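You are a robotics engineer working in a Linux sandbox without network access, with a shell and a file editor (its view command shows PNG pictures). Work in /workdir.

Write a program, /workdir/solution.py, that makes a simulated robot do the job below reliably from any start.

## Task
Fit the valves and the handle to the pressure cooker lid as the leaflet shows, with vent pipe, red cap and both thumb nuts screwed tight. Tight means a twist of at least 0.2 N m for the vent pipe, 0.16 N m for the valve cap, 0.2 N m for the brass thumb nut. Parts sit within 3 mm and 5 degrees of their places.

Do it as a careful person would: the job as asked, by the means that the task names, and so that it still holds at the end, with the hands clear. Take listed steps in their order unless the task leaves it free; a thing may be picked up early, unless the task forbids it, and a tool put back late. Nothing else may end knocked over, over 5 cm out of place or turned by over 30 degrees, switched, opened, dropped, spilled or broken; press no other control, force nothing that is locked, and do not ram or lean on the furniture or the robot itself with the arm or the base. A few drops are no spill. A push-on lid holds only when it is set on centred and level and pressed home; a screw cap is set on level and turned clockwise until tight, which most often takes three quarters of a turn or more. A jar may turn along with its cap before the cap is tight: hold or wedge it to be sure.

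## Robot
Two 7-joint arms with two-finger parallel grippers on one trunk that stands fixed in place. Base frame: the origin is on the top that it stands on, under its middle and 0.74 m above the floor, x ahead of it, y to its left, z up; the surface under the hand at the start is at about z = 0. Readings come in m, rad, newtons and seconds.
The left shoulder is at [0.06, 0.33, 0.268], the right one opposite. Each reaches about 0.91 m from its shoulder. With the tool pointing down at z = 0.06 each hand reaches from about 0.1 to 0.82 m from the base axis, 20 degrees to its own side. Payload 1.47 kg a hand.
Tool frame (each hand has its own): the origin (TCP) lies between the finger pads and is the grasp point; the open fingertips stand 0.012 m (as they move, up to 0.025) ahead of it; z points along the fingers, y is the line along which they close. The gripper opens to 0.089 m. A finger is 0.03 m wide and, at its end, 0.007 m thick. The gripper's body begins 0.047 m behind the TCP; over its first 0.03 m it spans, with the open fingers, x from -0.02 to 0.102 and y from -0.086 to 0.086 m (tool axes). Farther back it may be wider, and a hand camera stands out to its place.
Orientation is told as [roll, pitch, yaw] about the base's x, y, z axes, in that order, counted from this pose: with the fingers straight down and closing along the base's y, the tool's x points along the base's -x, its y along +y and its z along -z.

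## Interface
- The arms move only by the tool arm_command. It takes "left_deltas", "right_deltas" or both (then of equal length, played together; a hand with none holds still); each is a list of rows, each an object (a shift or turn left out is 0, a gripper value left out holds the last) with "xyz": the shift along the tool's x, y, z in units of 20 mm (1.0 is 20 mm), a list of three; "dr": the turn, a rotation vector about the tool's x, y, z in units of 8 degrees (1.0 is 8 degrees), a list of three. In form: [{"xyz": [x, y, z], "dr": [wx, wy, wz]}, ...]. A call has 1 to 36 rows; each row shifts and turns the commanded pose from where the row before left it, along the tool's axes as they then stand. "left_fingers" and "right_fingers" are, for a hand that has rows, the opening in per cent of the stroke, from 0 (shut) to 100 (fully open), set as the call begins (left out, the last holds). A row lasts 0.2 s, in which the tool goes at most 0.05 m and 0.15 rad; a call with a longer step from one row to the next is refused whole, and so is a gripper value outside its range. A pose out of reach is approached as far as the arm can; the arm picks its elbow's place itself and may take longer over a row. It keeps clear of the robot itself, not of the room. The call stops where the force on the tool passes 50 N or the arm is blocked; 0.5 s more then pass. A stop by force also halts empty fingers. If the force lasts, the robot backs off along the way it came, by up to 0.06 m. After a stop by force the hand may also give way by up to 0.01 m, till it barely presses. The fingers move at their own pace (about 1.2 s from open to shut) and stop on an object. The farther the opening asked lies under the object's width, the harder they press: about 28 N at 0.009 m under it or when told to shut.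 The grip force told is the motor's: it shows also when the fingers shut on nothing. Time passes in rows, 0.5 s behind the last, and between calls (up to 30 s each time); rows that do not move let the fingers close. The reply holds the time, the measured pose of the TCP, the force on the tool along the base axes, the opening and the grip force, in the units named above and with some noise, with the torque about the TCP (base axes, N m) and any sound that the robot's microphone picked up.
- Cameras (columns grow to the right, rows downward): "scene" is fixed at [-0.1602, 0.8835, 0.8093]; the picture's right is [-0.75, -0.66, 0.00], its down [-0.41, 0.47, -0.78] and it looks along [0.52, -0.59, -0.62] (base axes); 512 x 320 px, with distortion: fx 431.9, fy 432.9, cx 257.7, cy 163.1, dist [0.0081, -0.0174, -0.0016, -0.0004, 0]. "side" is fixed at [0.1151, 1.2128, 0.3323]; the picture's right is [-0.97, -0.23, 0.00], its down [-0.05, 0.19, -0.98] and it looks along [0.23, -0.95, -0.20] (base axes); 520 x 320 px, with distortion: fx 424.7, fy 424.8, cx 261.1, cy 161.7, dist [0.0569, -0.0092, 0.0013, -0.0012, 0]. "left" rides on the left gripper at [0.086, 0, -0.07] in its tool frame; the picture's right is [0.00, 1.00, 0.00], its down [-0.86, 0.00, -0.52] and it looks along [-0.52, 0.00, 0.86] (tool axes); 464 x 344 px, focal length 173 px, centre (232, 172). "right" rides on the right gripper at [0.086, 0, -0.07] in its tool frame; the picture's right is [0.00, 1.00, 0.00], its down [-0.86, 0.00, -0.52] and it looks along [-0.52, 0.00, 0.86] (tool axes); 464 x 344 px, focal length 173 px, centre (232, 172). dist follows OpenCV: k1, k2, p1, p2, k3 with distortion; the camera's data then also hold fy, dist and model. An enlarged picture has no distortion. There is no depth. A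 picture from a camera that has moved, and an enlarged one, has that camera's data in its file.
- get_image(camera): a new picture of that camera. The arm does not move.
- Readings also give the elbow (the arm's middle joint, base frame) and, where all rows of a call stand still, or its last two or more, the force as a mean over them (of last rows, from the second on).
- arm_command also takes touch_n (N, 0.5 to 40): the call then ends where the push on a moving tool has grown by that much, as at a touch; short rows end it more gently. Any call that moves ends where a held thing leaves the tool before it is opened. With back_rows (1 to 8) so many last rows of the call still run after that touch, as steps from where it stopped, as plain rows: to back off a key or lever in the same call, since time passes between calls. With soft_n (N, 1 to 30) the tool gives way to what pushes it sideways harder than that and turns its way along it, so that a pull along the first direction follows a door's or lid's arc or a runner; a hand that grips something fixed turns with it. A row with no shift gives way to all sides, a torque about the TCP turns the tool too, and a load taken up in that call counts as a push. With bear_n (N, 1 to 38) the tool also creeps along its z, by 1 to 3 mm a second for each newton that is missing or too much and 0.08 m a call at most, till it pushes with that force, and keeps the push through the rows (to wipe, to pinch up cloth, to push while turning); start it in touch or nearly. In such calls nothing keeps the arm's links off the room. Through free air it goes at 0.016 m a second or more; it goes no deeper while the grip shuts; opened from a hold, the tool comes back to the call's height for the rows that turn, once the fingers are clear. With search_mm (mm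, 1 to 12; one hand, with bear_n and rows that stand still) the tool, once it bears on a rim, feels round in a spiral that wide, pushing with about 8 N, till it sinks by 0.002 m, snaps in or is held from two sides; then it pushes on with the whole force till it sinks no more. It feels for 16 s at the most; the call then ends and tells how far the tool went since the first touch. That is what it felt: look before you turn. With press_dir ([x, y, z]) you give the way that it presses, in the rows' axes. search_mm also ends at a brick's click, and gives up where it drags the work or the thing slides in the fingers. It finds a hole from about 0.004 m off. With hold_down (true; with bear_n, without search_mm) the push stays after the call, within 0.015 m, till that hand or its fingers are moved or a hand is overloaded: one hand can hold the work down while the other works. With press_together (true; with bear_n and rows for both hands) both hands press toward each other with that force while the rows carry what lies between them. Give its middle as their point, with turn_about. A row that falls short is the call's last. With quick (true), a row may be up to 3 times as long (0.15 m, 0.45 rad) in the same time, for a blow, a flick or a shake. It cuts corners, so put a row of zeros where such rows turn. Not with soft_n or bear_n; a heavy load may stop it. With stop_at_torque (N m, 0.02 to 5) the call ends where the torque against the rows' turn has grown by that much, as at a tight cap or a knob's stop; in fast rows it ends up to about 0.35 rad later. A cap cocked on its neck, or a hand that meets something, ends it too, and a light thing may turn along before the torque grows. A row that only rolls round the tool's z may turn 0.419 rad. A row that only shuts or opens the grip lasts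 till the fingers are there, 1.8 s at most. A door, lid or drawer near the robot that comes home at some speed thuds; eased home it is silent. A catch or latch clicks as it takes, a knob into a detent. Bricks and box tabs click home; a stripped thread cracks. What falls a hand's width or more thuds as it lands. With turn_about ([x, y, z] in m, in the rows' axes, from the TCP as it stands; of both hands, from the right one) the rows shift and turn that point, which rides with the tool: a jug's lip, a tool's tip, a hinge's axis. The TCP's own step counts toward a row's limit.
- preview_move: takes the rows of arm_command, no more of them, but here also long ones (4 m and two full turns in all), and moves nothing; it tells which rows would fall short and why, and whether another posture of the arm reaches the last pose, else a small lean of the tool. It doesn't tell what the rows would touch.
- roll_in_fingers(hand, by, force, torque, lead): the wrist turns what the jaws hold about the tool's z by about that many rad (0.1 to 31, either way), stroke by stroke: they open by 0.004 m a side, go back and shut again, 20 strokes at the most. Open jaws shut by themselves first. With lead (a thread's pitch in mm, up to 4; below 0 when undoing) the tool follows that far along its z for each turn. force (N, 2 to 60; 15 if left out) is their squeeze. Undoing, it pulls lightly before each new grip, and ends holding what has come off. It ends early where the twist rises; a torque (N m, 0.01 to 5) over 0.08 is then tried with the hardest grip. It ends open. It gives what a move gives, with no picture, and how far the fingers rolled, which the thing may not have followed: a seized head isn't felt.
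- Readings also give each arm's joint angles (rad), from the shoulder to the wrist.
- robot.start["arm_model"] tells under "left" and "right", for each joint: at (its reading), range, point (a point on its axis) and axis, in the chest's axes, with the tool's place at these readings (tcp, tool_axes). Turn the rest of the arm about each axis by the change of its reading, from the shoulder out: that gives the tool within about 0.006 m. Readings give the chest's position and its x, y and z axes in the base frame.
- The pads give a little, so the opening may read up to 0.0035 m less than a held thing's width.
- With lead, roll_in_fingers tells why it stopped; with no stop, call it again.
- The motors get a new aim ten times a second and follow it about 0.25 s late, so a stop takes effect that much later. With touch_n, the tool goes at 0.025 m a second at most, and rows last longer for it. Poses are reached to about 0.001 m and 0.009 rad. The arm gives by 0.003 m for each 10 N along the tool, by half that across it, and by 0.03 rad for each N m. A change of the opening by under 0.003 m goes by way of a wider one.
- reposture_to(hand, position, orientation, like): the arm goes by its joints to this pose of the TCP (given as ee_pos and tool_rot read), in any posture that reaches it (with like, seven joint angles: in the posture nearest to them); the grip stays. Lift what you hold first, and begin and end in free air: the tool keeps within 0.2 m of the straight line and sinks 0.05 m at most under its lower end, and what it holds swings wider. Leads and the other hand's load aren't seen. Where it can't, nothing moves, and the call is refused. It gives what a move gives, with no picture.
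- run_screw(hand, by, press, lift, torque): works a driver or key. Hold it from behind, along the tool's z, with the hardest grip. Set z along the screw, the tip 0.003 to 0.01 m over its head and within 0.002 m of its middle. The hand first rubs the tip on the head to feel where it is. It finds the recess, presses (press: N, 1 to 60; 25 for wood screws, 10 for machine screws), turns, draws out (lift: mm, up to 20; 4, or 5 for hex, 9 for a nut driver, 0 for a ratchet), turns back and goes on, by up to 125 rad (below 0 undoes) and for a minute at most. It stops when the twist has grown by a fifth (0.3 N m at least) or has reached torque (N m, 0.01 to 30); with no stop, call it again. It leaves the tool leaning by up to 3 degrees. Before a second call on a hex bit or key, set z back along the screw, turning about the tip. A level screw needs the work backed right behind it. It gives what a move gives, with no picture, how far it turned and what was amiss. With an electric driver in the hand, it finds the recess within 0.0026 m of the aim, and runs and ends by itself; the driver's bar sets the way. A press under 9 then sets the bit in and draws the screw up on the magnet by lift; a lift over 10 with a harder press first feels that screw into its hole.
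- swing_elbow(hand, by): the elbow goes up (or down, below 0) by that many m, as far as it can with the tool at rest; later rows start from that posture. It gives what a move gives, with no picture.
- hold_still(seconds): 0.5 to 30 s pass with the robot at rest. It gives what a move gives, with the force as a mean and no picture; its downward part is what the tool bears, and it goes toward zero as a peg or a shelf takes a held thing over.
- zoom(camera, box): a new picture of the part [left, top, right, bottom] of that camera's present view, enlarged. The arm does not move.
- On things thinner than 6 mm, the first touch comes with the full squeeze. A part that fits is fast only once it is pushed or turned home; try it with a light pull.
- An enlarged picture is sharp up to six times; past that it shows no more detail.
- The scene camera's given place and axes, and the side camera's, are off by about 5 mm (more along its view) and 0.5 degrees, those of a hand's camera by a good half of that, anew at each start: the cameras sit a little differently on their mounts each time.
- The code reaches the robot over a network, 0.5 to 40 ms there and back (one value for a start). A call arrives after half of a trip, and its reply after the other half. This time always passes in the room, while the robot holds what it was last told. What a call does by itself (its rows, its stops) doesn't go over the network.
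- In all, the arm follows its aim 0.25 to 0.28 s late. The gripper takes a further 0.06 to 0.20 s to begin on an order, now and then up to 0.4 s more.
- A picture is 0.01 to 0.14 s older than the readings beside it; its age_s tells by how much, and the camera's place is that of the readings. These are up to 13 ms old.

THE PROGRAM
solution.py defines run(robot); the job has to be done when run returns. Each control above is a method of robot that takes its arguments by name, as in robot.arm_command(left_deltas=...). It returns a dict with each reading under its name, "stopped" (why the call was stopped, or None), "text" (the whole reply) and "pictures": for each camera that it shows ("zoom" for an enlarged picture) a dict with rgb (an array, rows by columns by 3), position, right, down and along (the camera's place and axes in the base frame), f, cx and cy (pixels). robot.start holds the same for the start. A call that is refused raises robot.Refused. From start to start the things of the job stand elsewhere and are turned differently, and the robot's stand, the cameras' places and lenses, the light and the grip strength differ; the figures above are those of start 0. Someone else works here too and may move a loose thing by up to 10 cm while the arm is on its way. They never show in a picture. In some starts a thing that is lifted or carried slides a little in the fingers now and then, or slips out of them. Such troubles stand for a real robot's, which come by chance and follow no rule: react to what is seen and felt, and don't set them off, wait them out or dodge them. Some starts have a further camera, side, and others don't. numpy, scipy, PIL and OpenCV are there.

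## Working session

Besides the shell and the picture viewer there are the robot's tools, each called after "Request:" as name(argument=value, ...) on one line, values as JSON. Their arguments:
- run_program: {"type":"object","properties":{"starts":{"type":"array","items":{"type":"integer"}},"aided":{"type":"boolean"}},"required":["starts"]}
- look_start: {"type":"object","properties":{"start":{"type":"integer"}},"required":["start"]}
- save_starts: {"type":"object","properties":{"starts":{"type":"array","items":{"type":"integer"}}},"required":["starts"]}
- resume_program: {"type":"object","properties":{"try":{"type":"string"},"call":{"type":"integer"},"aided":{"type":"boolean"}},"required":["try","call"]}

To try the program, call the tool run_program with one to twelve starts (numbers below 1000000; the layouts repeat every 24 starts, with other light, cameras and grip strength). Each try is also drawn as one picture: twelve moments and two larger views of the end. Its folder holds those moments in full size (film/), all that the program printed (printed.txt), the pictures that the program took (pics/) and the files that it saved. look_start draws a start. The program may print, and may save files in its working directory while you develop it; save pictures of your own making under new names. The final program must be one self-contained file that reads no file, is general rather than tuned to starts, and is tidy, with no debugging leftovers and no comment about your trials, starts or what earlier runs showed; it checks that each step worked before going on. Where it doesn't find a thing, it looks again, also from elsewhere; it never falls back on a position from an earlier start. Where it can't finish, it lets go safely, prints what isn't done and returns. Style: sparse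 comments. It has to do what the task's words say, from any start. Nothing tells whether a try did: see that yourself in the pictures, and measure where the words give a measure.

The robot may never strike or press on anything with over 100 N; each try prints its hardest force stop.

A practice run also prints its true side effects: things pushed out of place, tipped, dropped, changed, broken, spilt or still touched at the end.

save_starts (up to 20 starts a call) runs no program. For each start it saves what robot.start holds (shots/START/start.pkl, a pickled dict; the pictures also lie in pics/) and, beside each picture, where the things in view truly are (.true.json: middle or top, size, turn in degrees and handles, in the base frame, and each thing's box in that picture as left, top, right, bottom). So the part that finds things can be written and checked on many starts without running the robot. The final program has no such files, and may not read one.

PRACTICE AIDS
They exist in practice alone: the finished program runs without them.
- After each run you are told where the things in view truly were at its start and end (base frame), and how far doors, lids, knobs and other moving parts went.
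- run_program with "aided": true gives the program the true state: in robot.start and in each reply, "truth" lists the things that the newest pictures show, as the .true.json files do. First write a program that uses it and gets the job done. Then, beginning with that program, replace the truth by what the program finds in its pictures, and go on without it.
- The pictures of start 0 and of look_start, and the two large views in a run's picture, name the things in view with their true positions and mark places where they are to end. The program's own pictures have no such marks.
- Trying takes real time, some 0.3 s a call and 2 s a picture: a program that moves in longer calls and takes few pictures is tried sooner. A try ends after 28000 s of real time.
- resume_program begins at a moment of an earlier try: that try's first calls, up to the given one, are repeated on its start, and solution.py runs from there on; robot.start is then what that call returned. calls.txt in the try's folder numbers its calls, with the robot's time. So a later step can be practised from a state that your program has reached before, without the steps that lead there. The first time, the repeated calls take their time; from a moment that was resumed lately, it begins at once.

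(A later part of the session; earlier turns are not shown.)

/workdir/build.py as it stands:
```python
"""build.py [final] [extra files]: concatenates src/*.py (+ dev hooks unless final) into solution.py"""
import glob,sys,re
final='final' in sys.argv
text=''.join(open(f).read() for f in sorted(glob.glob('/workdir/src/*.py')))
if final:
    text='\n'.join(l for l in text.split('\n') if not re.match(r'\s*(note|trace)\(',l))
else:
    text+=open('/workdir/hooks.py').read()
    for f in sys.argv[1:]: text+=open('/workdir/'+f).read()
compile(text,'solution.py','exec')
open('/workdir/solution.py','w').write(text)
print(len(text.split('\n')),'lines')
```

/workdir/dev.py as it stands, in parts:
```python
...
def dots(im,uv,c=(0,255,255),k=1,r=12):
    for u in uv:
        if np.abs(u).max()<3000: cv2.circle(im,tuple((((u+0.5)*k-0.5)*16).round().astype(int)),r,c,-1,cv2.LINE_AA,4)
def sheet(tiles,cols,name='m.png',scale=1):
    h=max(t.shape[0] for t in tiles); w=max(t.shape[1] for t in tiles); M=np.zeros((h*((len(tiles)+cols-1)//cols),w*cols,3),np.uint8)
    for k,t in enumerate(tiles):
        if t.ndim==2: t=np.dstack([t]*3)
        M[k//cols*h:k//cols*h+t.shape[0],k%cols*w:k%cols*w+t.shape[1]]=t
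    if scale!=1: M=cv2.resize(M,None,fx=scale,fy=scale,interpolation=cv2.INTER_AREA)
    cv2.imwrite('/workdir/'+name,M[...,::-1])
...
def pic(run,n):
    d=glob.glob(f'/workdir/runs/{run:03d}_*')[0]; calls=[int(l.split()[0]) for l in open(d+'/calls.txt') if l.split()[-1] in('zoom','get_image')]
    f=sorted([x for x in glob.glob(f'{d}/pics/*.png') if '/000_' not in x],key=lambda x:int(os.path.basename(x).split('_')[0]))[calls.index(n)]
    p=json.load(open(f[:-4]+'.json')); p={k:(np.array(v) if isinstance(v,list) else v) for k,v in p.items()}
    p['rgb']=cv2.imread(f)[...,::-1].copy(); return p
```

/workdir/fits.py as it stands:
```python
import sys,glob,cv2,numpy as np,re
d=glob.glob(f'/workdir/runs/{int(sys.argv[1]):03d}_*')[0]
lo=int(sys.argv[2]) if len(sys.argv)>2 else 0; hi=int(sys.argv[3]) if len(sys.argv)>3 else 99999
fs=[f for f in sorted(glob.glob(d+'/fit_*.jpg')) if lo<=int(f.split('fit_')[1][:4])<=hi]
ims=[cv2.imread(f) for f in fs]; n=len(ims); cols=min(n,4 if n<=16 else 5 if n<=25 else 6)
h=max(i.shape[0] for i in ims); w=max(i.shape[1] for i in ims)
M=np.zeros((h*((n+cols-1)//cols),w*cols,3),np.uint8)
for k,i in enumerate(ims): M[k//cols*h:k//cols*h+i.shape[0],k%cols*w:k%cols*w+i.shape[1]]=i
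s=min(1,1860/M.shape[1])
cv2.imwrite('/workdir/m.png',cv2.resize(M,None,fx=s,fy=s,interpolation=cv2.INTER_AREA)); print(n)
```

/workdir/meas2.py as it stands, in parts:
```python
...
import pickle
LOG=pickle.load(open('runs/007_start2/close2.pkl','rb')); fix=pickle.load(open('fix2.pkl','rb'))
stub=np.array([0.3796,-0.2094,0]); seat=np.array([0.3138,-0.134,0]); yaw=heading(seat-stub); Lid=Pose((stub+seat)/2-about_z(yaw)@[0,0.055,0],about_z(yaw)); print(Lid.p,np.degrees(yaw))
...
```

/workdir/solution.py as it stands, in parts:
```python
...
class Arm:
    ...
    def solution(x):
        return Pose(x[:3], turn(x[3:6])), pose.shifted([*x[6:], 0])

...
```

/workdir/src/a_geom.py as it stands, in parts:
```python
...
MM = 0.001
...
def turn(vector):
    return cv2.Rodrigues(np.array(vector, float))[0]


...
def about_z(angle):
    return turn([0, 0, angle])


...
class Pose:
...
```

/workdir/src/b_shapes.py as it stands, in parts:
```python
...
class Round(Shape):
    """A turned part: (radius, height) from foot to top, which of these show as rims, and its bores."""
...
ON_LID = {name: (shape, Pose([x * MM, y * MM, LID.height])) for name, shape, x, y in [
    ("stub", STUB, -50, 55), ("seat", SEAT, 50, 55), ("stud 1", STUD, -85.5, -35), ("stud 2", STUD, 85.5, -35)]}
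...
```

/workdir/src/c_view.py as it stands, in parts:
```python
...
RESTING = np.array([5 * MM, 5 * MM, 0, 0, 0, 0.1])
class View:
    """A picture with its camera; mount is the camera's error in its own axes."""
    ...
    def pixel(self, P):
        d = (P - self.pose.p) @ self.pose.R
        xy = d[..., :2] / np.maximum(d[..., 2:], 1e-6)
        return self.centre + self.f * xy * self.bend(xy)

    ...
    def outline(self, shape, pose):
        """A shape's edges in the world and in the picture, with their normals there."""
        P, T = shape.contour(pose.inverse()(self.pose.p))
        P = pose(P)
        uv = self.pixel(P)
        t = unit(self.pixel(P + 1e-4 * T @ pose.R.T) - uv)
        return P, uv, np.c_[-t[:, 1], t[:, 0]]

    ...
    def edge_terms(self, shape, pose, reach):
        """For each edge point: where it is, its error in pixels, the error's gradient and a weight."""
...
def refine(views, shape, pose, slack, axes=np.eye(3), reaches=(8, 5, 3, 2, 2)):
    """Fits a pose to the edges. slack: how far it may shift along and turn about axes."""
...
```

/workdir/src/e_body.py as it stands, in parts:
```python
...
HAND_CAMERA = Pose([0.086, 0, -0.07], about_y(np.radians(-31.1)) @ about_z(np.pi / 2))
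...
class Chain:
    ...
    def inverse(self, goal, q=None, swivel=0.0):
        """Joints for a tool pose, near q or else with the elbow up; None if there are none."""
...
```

```bash
cd /workdir
python3 fits.py 12 57 127
```

```text
15
```

View /workdir/m.png

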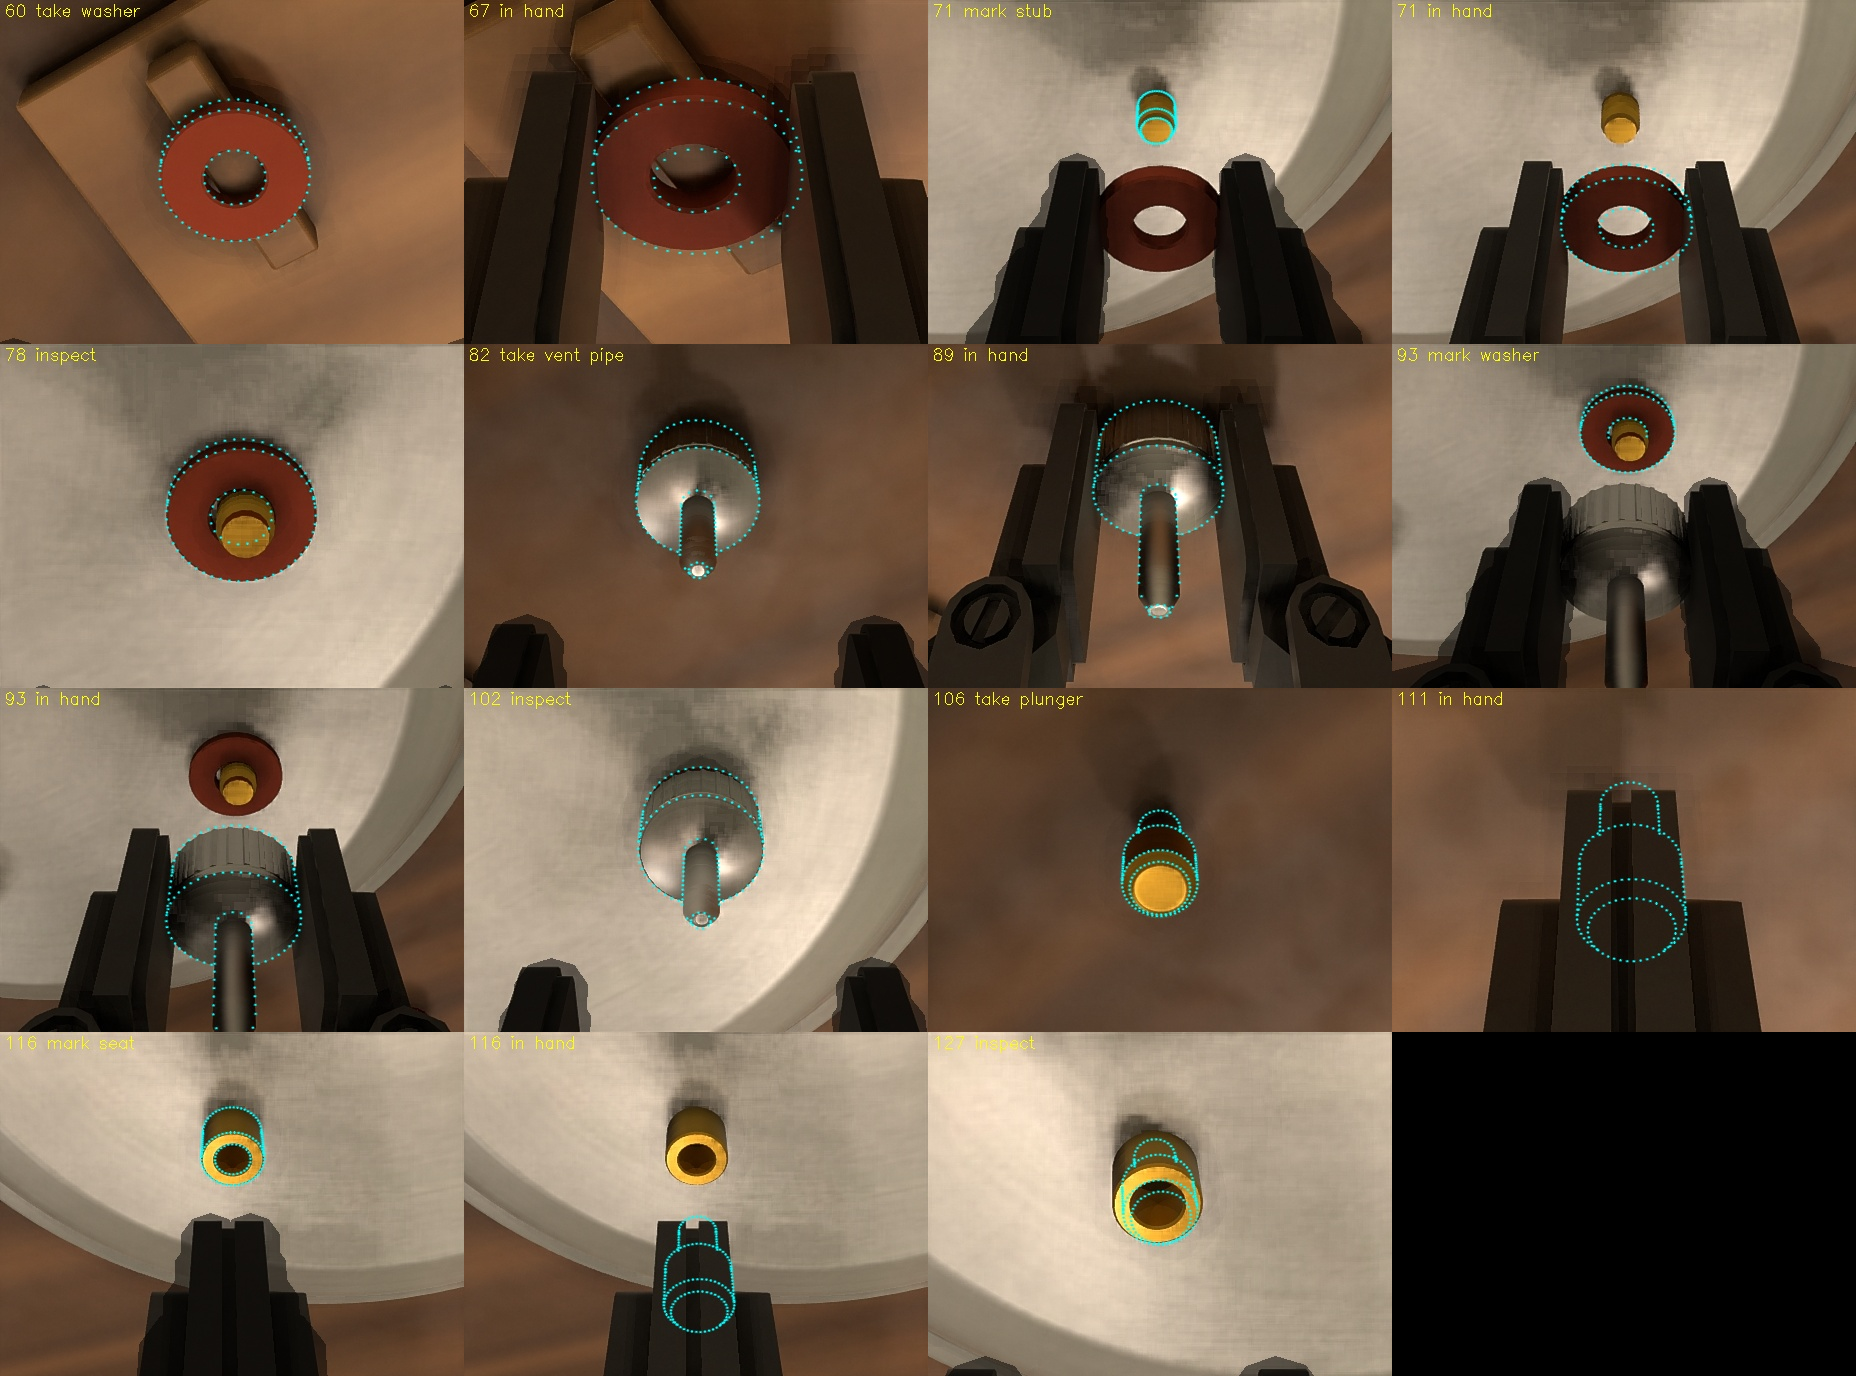

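View /workdir/runs/012_start9/film.png

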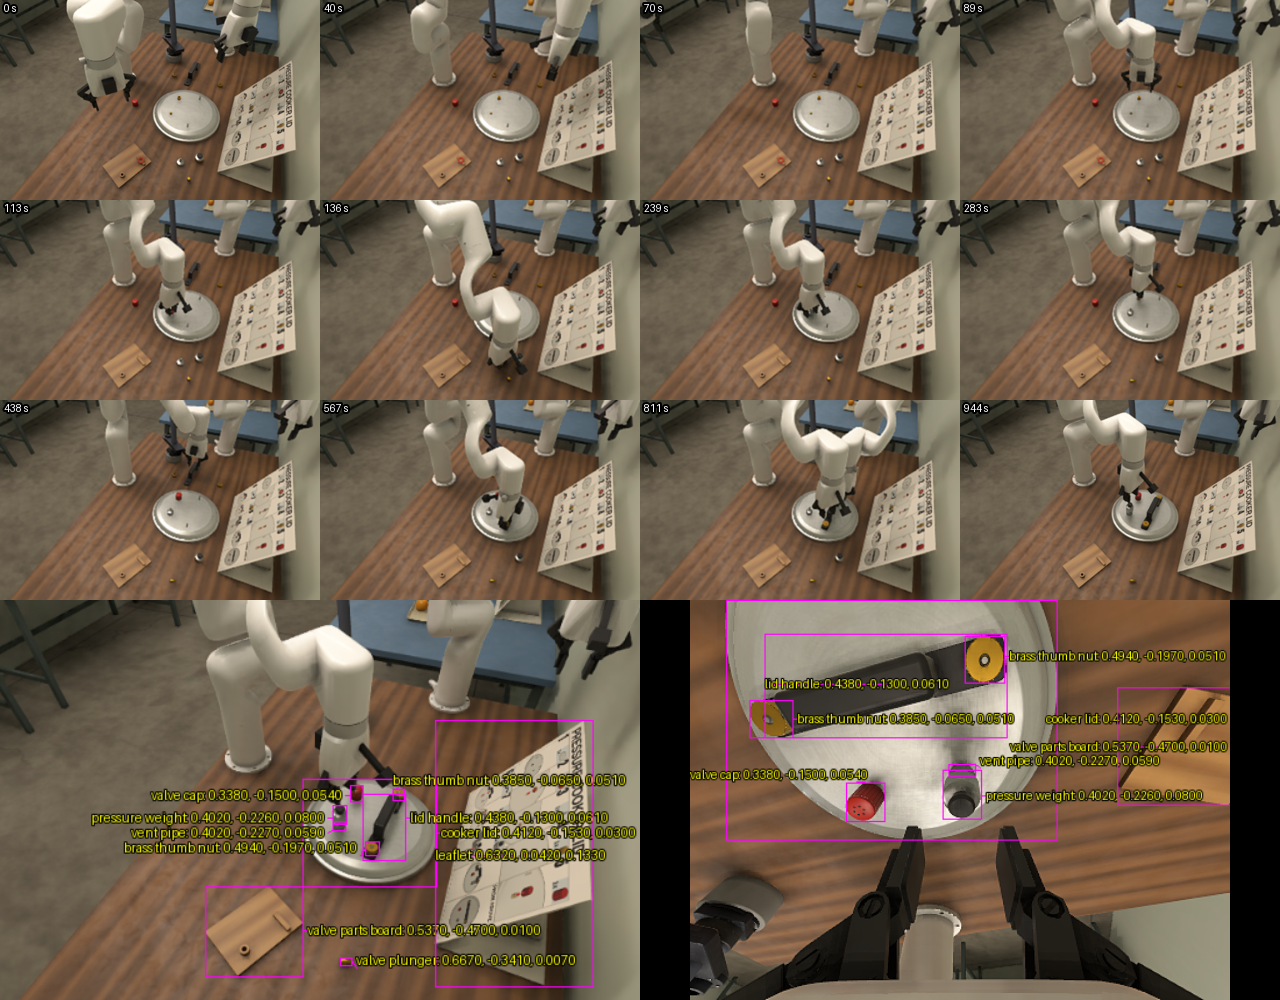

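```bash
cd /workdir; cat > t.py <<'EOF'
exec(open('dev.py').read())
r=pickle.load(open('runs/007_start2/close2.pkl','rb'))
m2=Pose(*pickle.load(open('mount2.pkl','rb')))
def M(x): return Pose(np.array(x[:3])*MM,turn(np.array(x[3:])*MM))
mr=M([-2.11,-1.656,4.345,-4.153,10.395,-2.115]); ml=M([-2.8,2.89,-2.83,3.73,1.98,-2.75])
def V(run,n,m,blind=False):
    v=View(pic(run,n),m); v.tool=v.told@HAND_CAMERA.inverse(); return v
tiles=[]
def show(v,sh,p):
    k=2; im=cv2.resize(v.rgb,None,fx=k,fy=k,interpolation=cv2.INTER_CUBIC); im=(255*(im/255.)**0.7).astype(np.uint8); dots(im,v.outline(sh,p)[1],k=k,r=14)
    u=(v.pixel(p(sh.middle))*k).astype(int).clip([230,230],[698,458]); tiles.append(im[u[1]-230:u[1]+230,u[0]-230:u[0]+230])
def fit(make,x0,groups,free):
    x=np.array(x0,float)
    def score(x,upd=False):
        sh=make(x); tot=0
        for g in groups:
            p=refine(g[0],sh,g[1],RESTING,reaches=(3,2))
            if upd: g[1]=p
            for v in g[0]:
                P,s,_,w=v.edge_terms(sh,p,3); tot+=(w*np.exp(-.5*(s/1.2)**2)).mean()
        return tot/sum(len(g[0]) for g in groups)
    for g in groups: g[1]=refine(g[0],make(x),g[1],RESTING,reaches=(16,8,5,3,2))
    best=score(x,True); print('start',round(best,3))
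    for step in (0.4,0.2,0.1):
        for _ in range(2):
            for i in free:
                for d in (step,-step):
                    y=x.copy(); y[i]+=d; s=score(y)
                    if s>best: best,x=s,y; break
            score(x,True)
    print(x,round(best,3),[g[1].p*1000 for g in groups],flush=True)
    for g in groups:
        for v in g[0][-2:]: show(v,make(x),g[1])
def G(tag,p): return [[View(pc,m2) for t,h,_,_,pc in r if t==tag],Pose(np.array(p)*MM)]
def H(n,p,m): 
    return [[[V(12,k,m)],Pose(np.array(p)*MM)] for k in n]
w=sys.argv[1]
if w=='a':
  fit(lambda x:Round([(x[0],x[1]),(x[0],x[2])],[0,1],[(x[3],x[2])]),[12.7,0,4,5.3],[G('washer',[536,-401,16])]+H([60,67],[550.9,-418.5,16],mr),range(4))
  fit(lambda x:Round([(x[0],0),(x[1],x[2])],[0,1],[(x[3],x[2])]),[12.5,12.5,15,3.6],H([190,197],[320.3,108.5,0],mr)+H([222,228],[151.1,-71.4,0],ml),range(4))
  fit(lambda x:Round([(x[0],0),(x[0],x[1]),(x[2],x[1]+.6),(x[2],x[3]),(x[4],x[5])],[0,1,2,4]),[13.3,14,3.55,35,1.8,39.3],[G('pipe',[604,-312,0])]+H([82,89],[617,-284.3,0],mr),range(6))
  fit(lambda x:Round([(x[0],0),(x[0],x[1]),(x[2],x[1]),(x[2],x[3]),(x[4],x[5])],[0,2,3,4]),[3.9,11.5,6.4,21,5.1,22.7],[G('plunger',[637,-506,0])]+H([106],[688.4,-288.4,0],mr),range(6))
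else:
  fit(lambda x:Round([(x[0],0),(x[0],x[1]),(x[2],x[3]),(5,31)],[0,1,2]),[13.8,26,13.4,29.2],[G('cap',[348,-401,0])]+H([135,141],[260.8,-337.8,0],ml),range(4))
  fit(lambda x:Round([(x[0],0),(x[0],x[1]),(x[2],x[3]),(x[4],x[3]),(x[5],x[6]),(x[7],x[8])],[0,2,3,4,5]),[16,19,15.8,21.4,7.3,10.7,34,8.9,37.3],[G('weight',[684,-399,0])]+H([250,255],[633.2,-211.2,0],mr),[0,2,3,4,5,6,7,8])
  lid=Pose([.388,-.1355,0],about_z(np.radians(131.14)))
  fit(lambda x:Round([(x[0],x[4]),(x[1],x[2])],[0,1],[(x[3],x[2])]),[7.9,7.8,13.1,4.5,0],[G('seat',lid(ON_LID['seat'][1].p)*1000),[[V(12,k,mr) for k in (38,41,44,47,50,53)],Pose([.3418,-.147,.0365])]],range(5))
  fit(lambda x:Round([(x[0],x[4]),(x[0],x[1]),(x[2],x[1]),(x[2],x[3])],[0,1,3]),[4.85,8.3,3.9,10.9,0],[G('stub',lid(ON_LID['stub'][1].p)*1000)],range(5))
sheet(tiles,5,'m%s.png'%w,0.8)
EOF
python3 t.py a > a.txt & python3 t.py b > b.txt; wait; cat a.txt b.txt
```

```text
start 0.638
[12.9  0.8  3.8  5.3] 0.81 [array([ 536.259, -401.078,   15.999]), array([ 550.823, -418.604,   16.002]), array([ 551.988, -418.074,   16.001])]
start 0.652
[12.2 12.5 14.9  3.9] 0.721 [array([320.124, 108.401,   0.001]), array([319.449, 108.666,   0.002]), array([150.847, -70.942,   0.   ]), array([151.427, -70.072,   0.001])]
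start 0.726
[13.3  14.    3.55 35.2   1.8  39.3 ] 0.727 [array([ 603.969, -311.805,    0.   ]), array([ 617.093, -284.372,    0.   ]), array([ 617.032, -283.489,    0.002])]
start 0.709
[ 3.9 11.4  6.4 21.2  5.2 22.9] 0.745 [array([ 637.473, -505.397,   -0.001]), array([ 688.521, -288.416,    0.001])]
start 0.707
[13.6 26.2 13.2 29.4] 0.759 [array([ 348.14 , -401.222,    0.002]), array([ 260.719, -338.063,    0.   ]), array([ 261.803, -337.524,   -0.001])]
start 0.715
[15.7 19.  15.9 21.4  7.3 10.7 33.9  8.9 37.3] 0.739 [array([ 683.626, -399.128,   -0.002]), array([ 633.235, -211.221,    0.001]), array([ 632.823, -210.541,    0.003])]
start 0.751
[ 8.   7.8 13.1  4.5  0.4] 0.766 [array([ 313.772, -134.014,   36.502]), array([ 341.774, -147.031,   36.5  ])]
start 0.727
[ 4.85  8.2   3.9  10.9   0.8 ] 0.827 [array([ 379.621, -209.439,   36.499])]
```

View /workdir/ma.png

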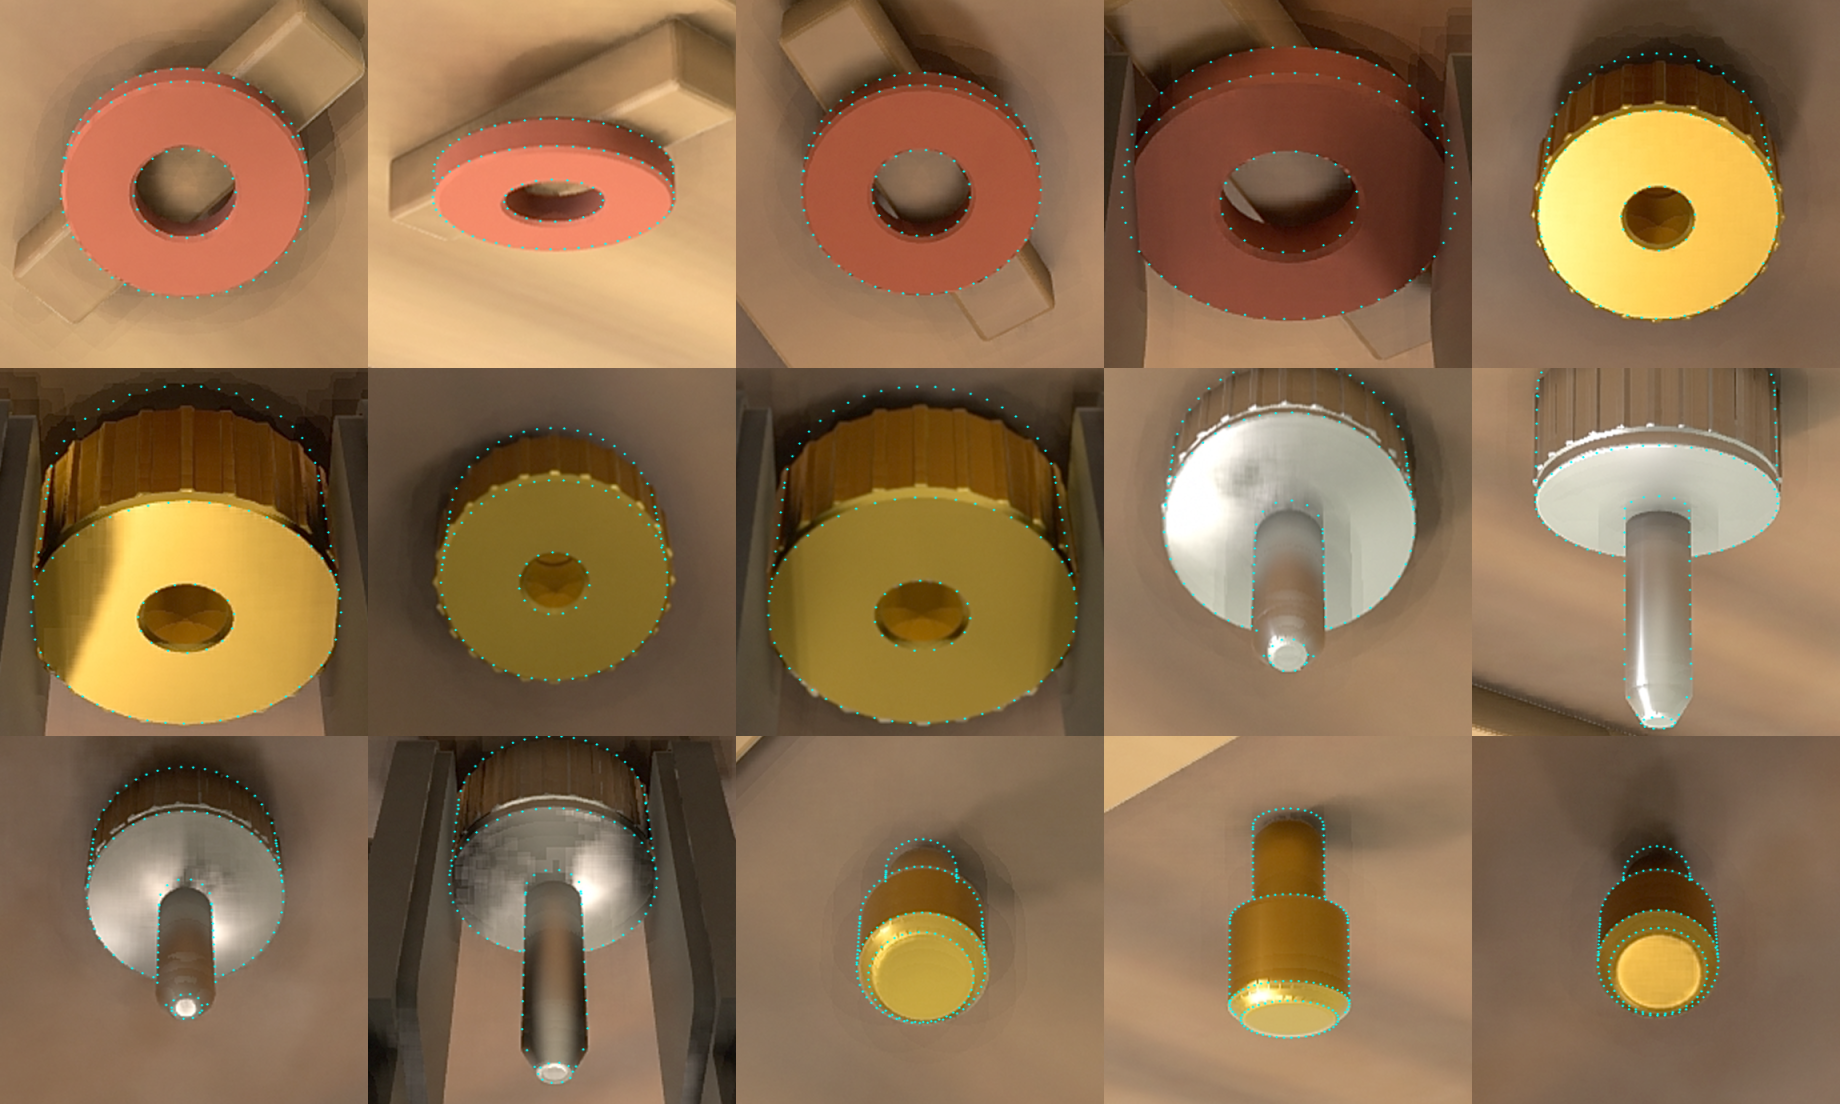

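```bash
cd /workdir; ls -la . src runs; cat build.py; wc -l src/*.py
```

```text
.:
total 8532
drwxr-xr-x  7 agent agent    4096 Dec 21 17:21 .
drwxr-xr-x 22 root  root     4096 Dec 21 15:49 ..
-rw-r--r--  1 agent agent     645 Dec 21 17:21 a.txt
-rw-r--r--  1 agent agent     555 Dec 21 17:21 b.txt
-rw-r--r--  1 agent agent    1563 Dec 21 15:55 base.py
-rw-r--r--  1 agent agent     550 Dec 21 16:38 build.py
-rw-r--r--  1 agent agent    2536 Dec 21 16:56 dev.py
-rw-r--r--  1 agent agent     701 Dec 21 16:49 fits.py
-rw-r--r--  1 agent agent     196 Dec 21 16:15 fix2.pkl
-rw-r--r--  1 agent agent    1585 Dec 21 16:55 hooks.py
-rw-r--r--  1 agent agent    1130 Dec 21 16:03 kin.py
-rw-r--r--  1 agent agent 2577477 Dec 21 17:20 m.png
-rw-r--r--  1 agent agent 1792136 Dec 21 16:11 m2.png
-rw-r--r--  1 agent agent 2193645 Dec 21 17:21 ma.png
-rw-r--r--  1 agent agent 1982067 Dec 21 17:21 mb.png
-rw-r--r--  1 agent agent    3824 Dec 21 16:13 meas.py
-rw-r--r--  1 agent agent    1256 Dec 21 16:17 meas2.py
-rw-r--r--  1 agent agent    1337 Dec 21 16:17 meas3.py
-rw-r--r--  1 agent agent     319 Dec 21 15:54 mont.py
-rw-r--r--  1 agent agent     278 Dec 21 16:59 mount2.pkl
drwxr-xr-x  2 agent agent    4096 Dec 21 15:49 pics
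drwxr-xr-x 12 agent agent    4096 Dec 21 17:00 runs
-rw-r--r--  1 agent agent    1410 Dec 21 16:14 sh.pkl
drwxr-xr-x 26 agent agent    4096 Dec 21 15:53 shots
-rw-r--r--  1 agent agent     566 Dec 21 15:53 show.py
-rw-r--r--  1 agent agent   61788 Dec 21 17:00 solution.py
drwxr-xr-x  2 agent agent    4096 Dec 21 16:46 src
drwxr-xr-x  3 agent agent    4096 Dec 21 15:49 start0
-rw-r--r--  1 agent agent    3304 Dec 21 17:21 t.py
-rw-r--r--  1 agent agent    2834 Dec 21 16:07 t1.py
-rw-r--r--  1 agent agent    2445 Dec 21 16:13 v0.py
-rw-r--r--  1 agent agent    1865 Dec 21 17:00 x1.py
-rw-r--r--  1 agent agent    1118 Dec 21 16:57 x2.py

runs:
total 48
drwxr-xr-x 12 agent agent 4096 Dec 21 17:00 .
drwxr-xr-x  7 agent agent 4096 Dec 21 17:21 ..
drwxr-xr-x  4 agent agent 4096 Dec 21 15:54 003_start0
drwxr-xr-x  4 agent agent 4096 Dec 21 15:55 004_start0
drwxr-xr-x  4 agent agent 4096 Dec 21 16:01 005_start0
drwxr-xr-x  4 agent agent 4096 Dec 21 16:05 006_start0
drwxr-xr-x  4 agent agent 4096 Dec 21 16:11 007_start2
drwxr-xr-x  4 agent agent 4096 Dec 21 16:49 008_start9
drwxr-xr-x  4 agent agent 4096 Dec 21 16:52 009_start9
drwxr-xr-x  4 agent agent 4096 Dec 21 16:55 010_start9
drwxr-xr-x  4 agent agent 4096 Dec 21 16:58 011_start9
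drwxr-xr-x  4 agent agent 4096 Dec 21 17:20 012_start9

src:
total 84
drwxr-xr-x 2 agent agent  4096 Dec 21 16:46 .
drwxr-xr-x 7 agent agent  4096 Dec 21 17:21 ..
-rw-r--r-- 1 agent agent  1854 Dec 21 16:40 a_geom.py
-rw-r--r-- 1 agent agent  7093 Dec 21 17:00 b_shapes.py
-rw-r--r-- 1 agent agent  8317 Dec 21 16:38 c_view.py
-rw-r--r-- 1 agent agent  4003 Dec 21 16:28 d_table.py
-rw-r--r-- 1 agent agent  5476 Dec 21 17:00 e_body.py
-rw-r--r-- 1 agent agent  3425 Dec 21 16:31 f_room.py
-rw-r--r-- 1 agent agent 12703 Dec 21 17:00 g_arm.py
-rw-r--r-- 1 agent agent  3651 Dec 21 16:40 h_grasp.py
-rw-r--r-- 1 agent agent  3505 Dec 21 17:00 i_sight.py
-rw-r--r-- 1 agent agent  8311 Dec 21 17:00 k_job.py
"""build.py [final] [extra files]: concatenates src/*.py (+ dev hooks unless final) into solution.py"""
import glob,sys,re
final='final' in sys.argv
text=''.join(open(f).read() for f in sorted(glob.glob('/workdir/src/*.py')))
if final:
    text='\n'.join(l for l in text.split('\n') if not re.match(r'\s*(note|trace)\(',l))
else:
    text+=open('/workdir/hooks.py').read()
    for f in sys.argv[1:]: text+=open('/workdir/'+f).read()
compile(text,'solution.py','exec')
open('/workdir/solution.py','w').write(text)
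print(len(text.split('\n')),'lines')
   81 src/a_geom.py
  145 src/b_shapes.py
  165 src/c_view.py
   84 src/d_table.py
  116 src/e_body.py
   80 src/f_room.py
  247 src/g_arm.py
   76 src/h_grasp.py
   71 src/i_sight.py
  157 src/k_job.py
 1222 total
```

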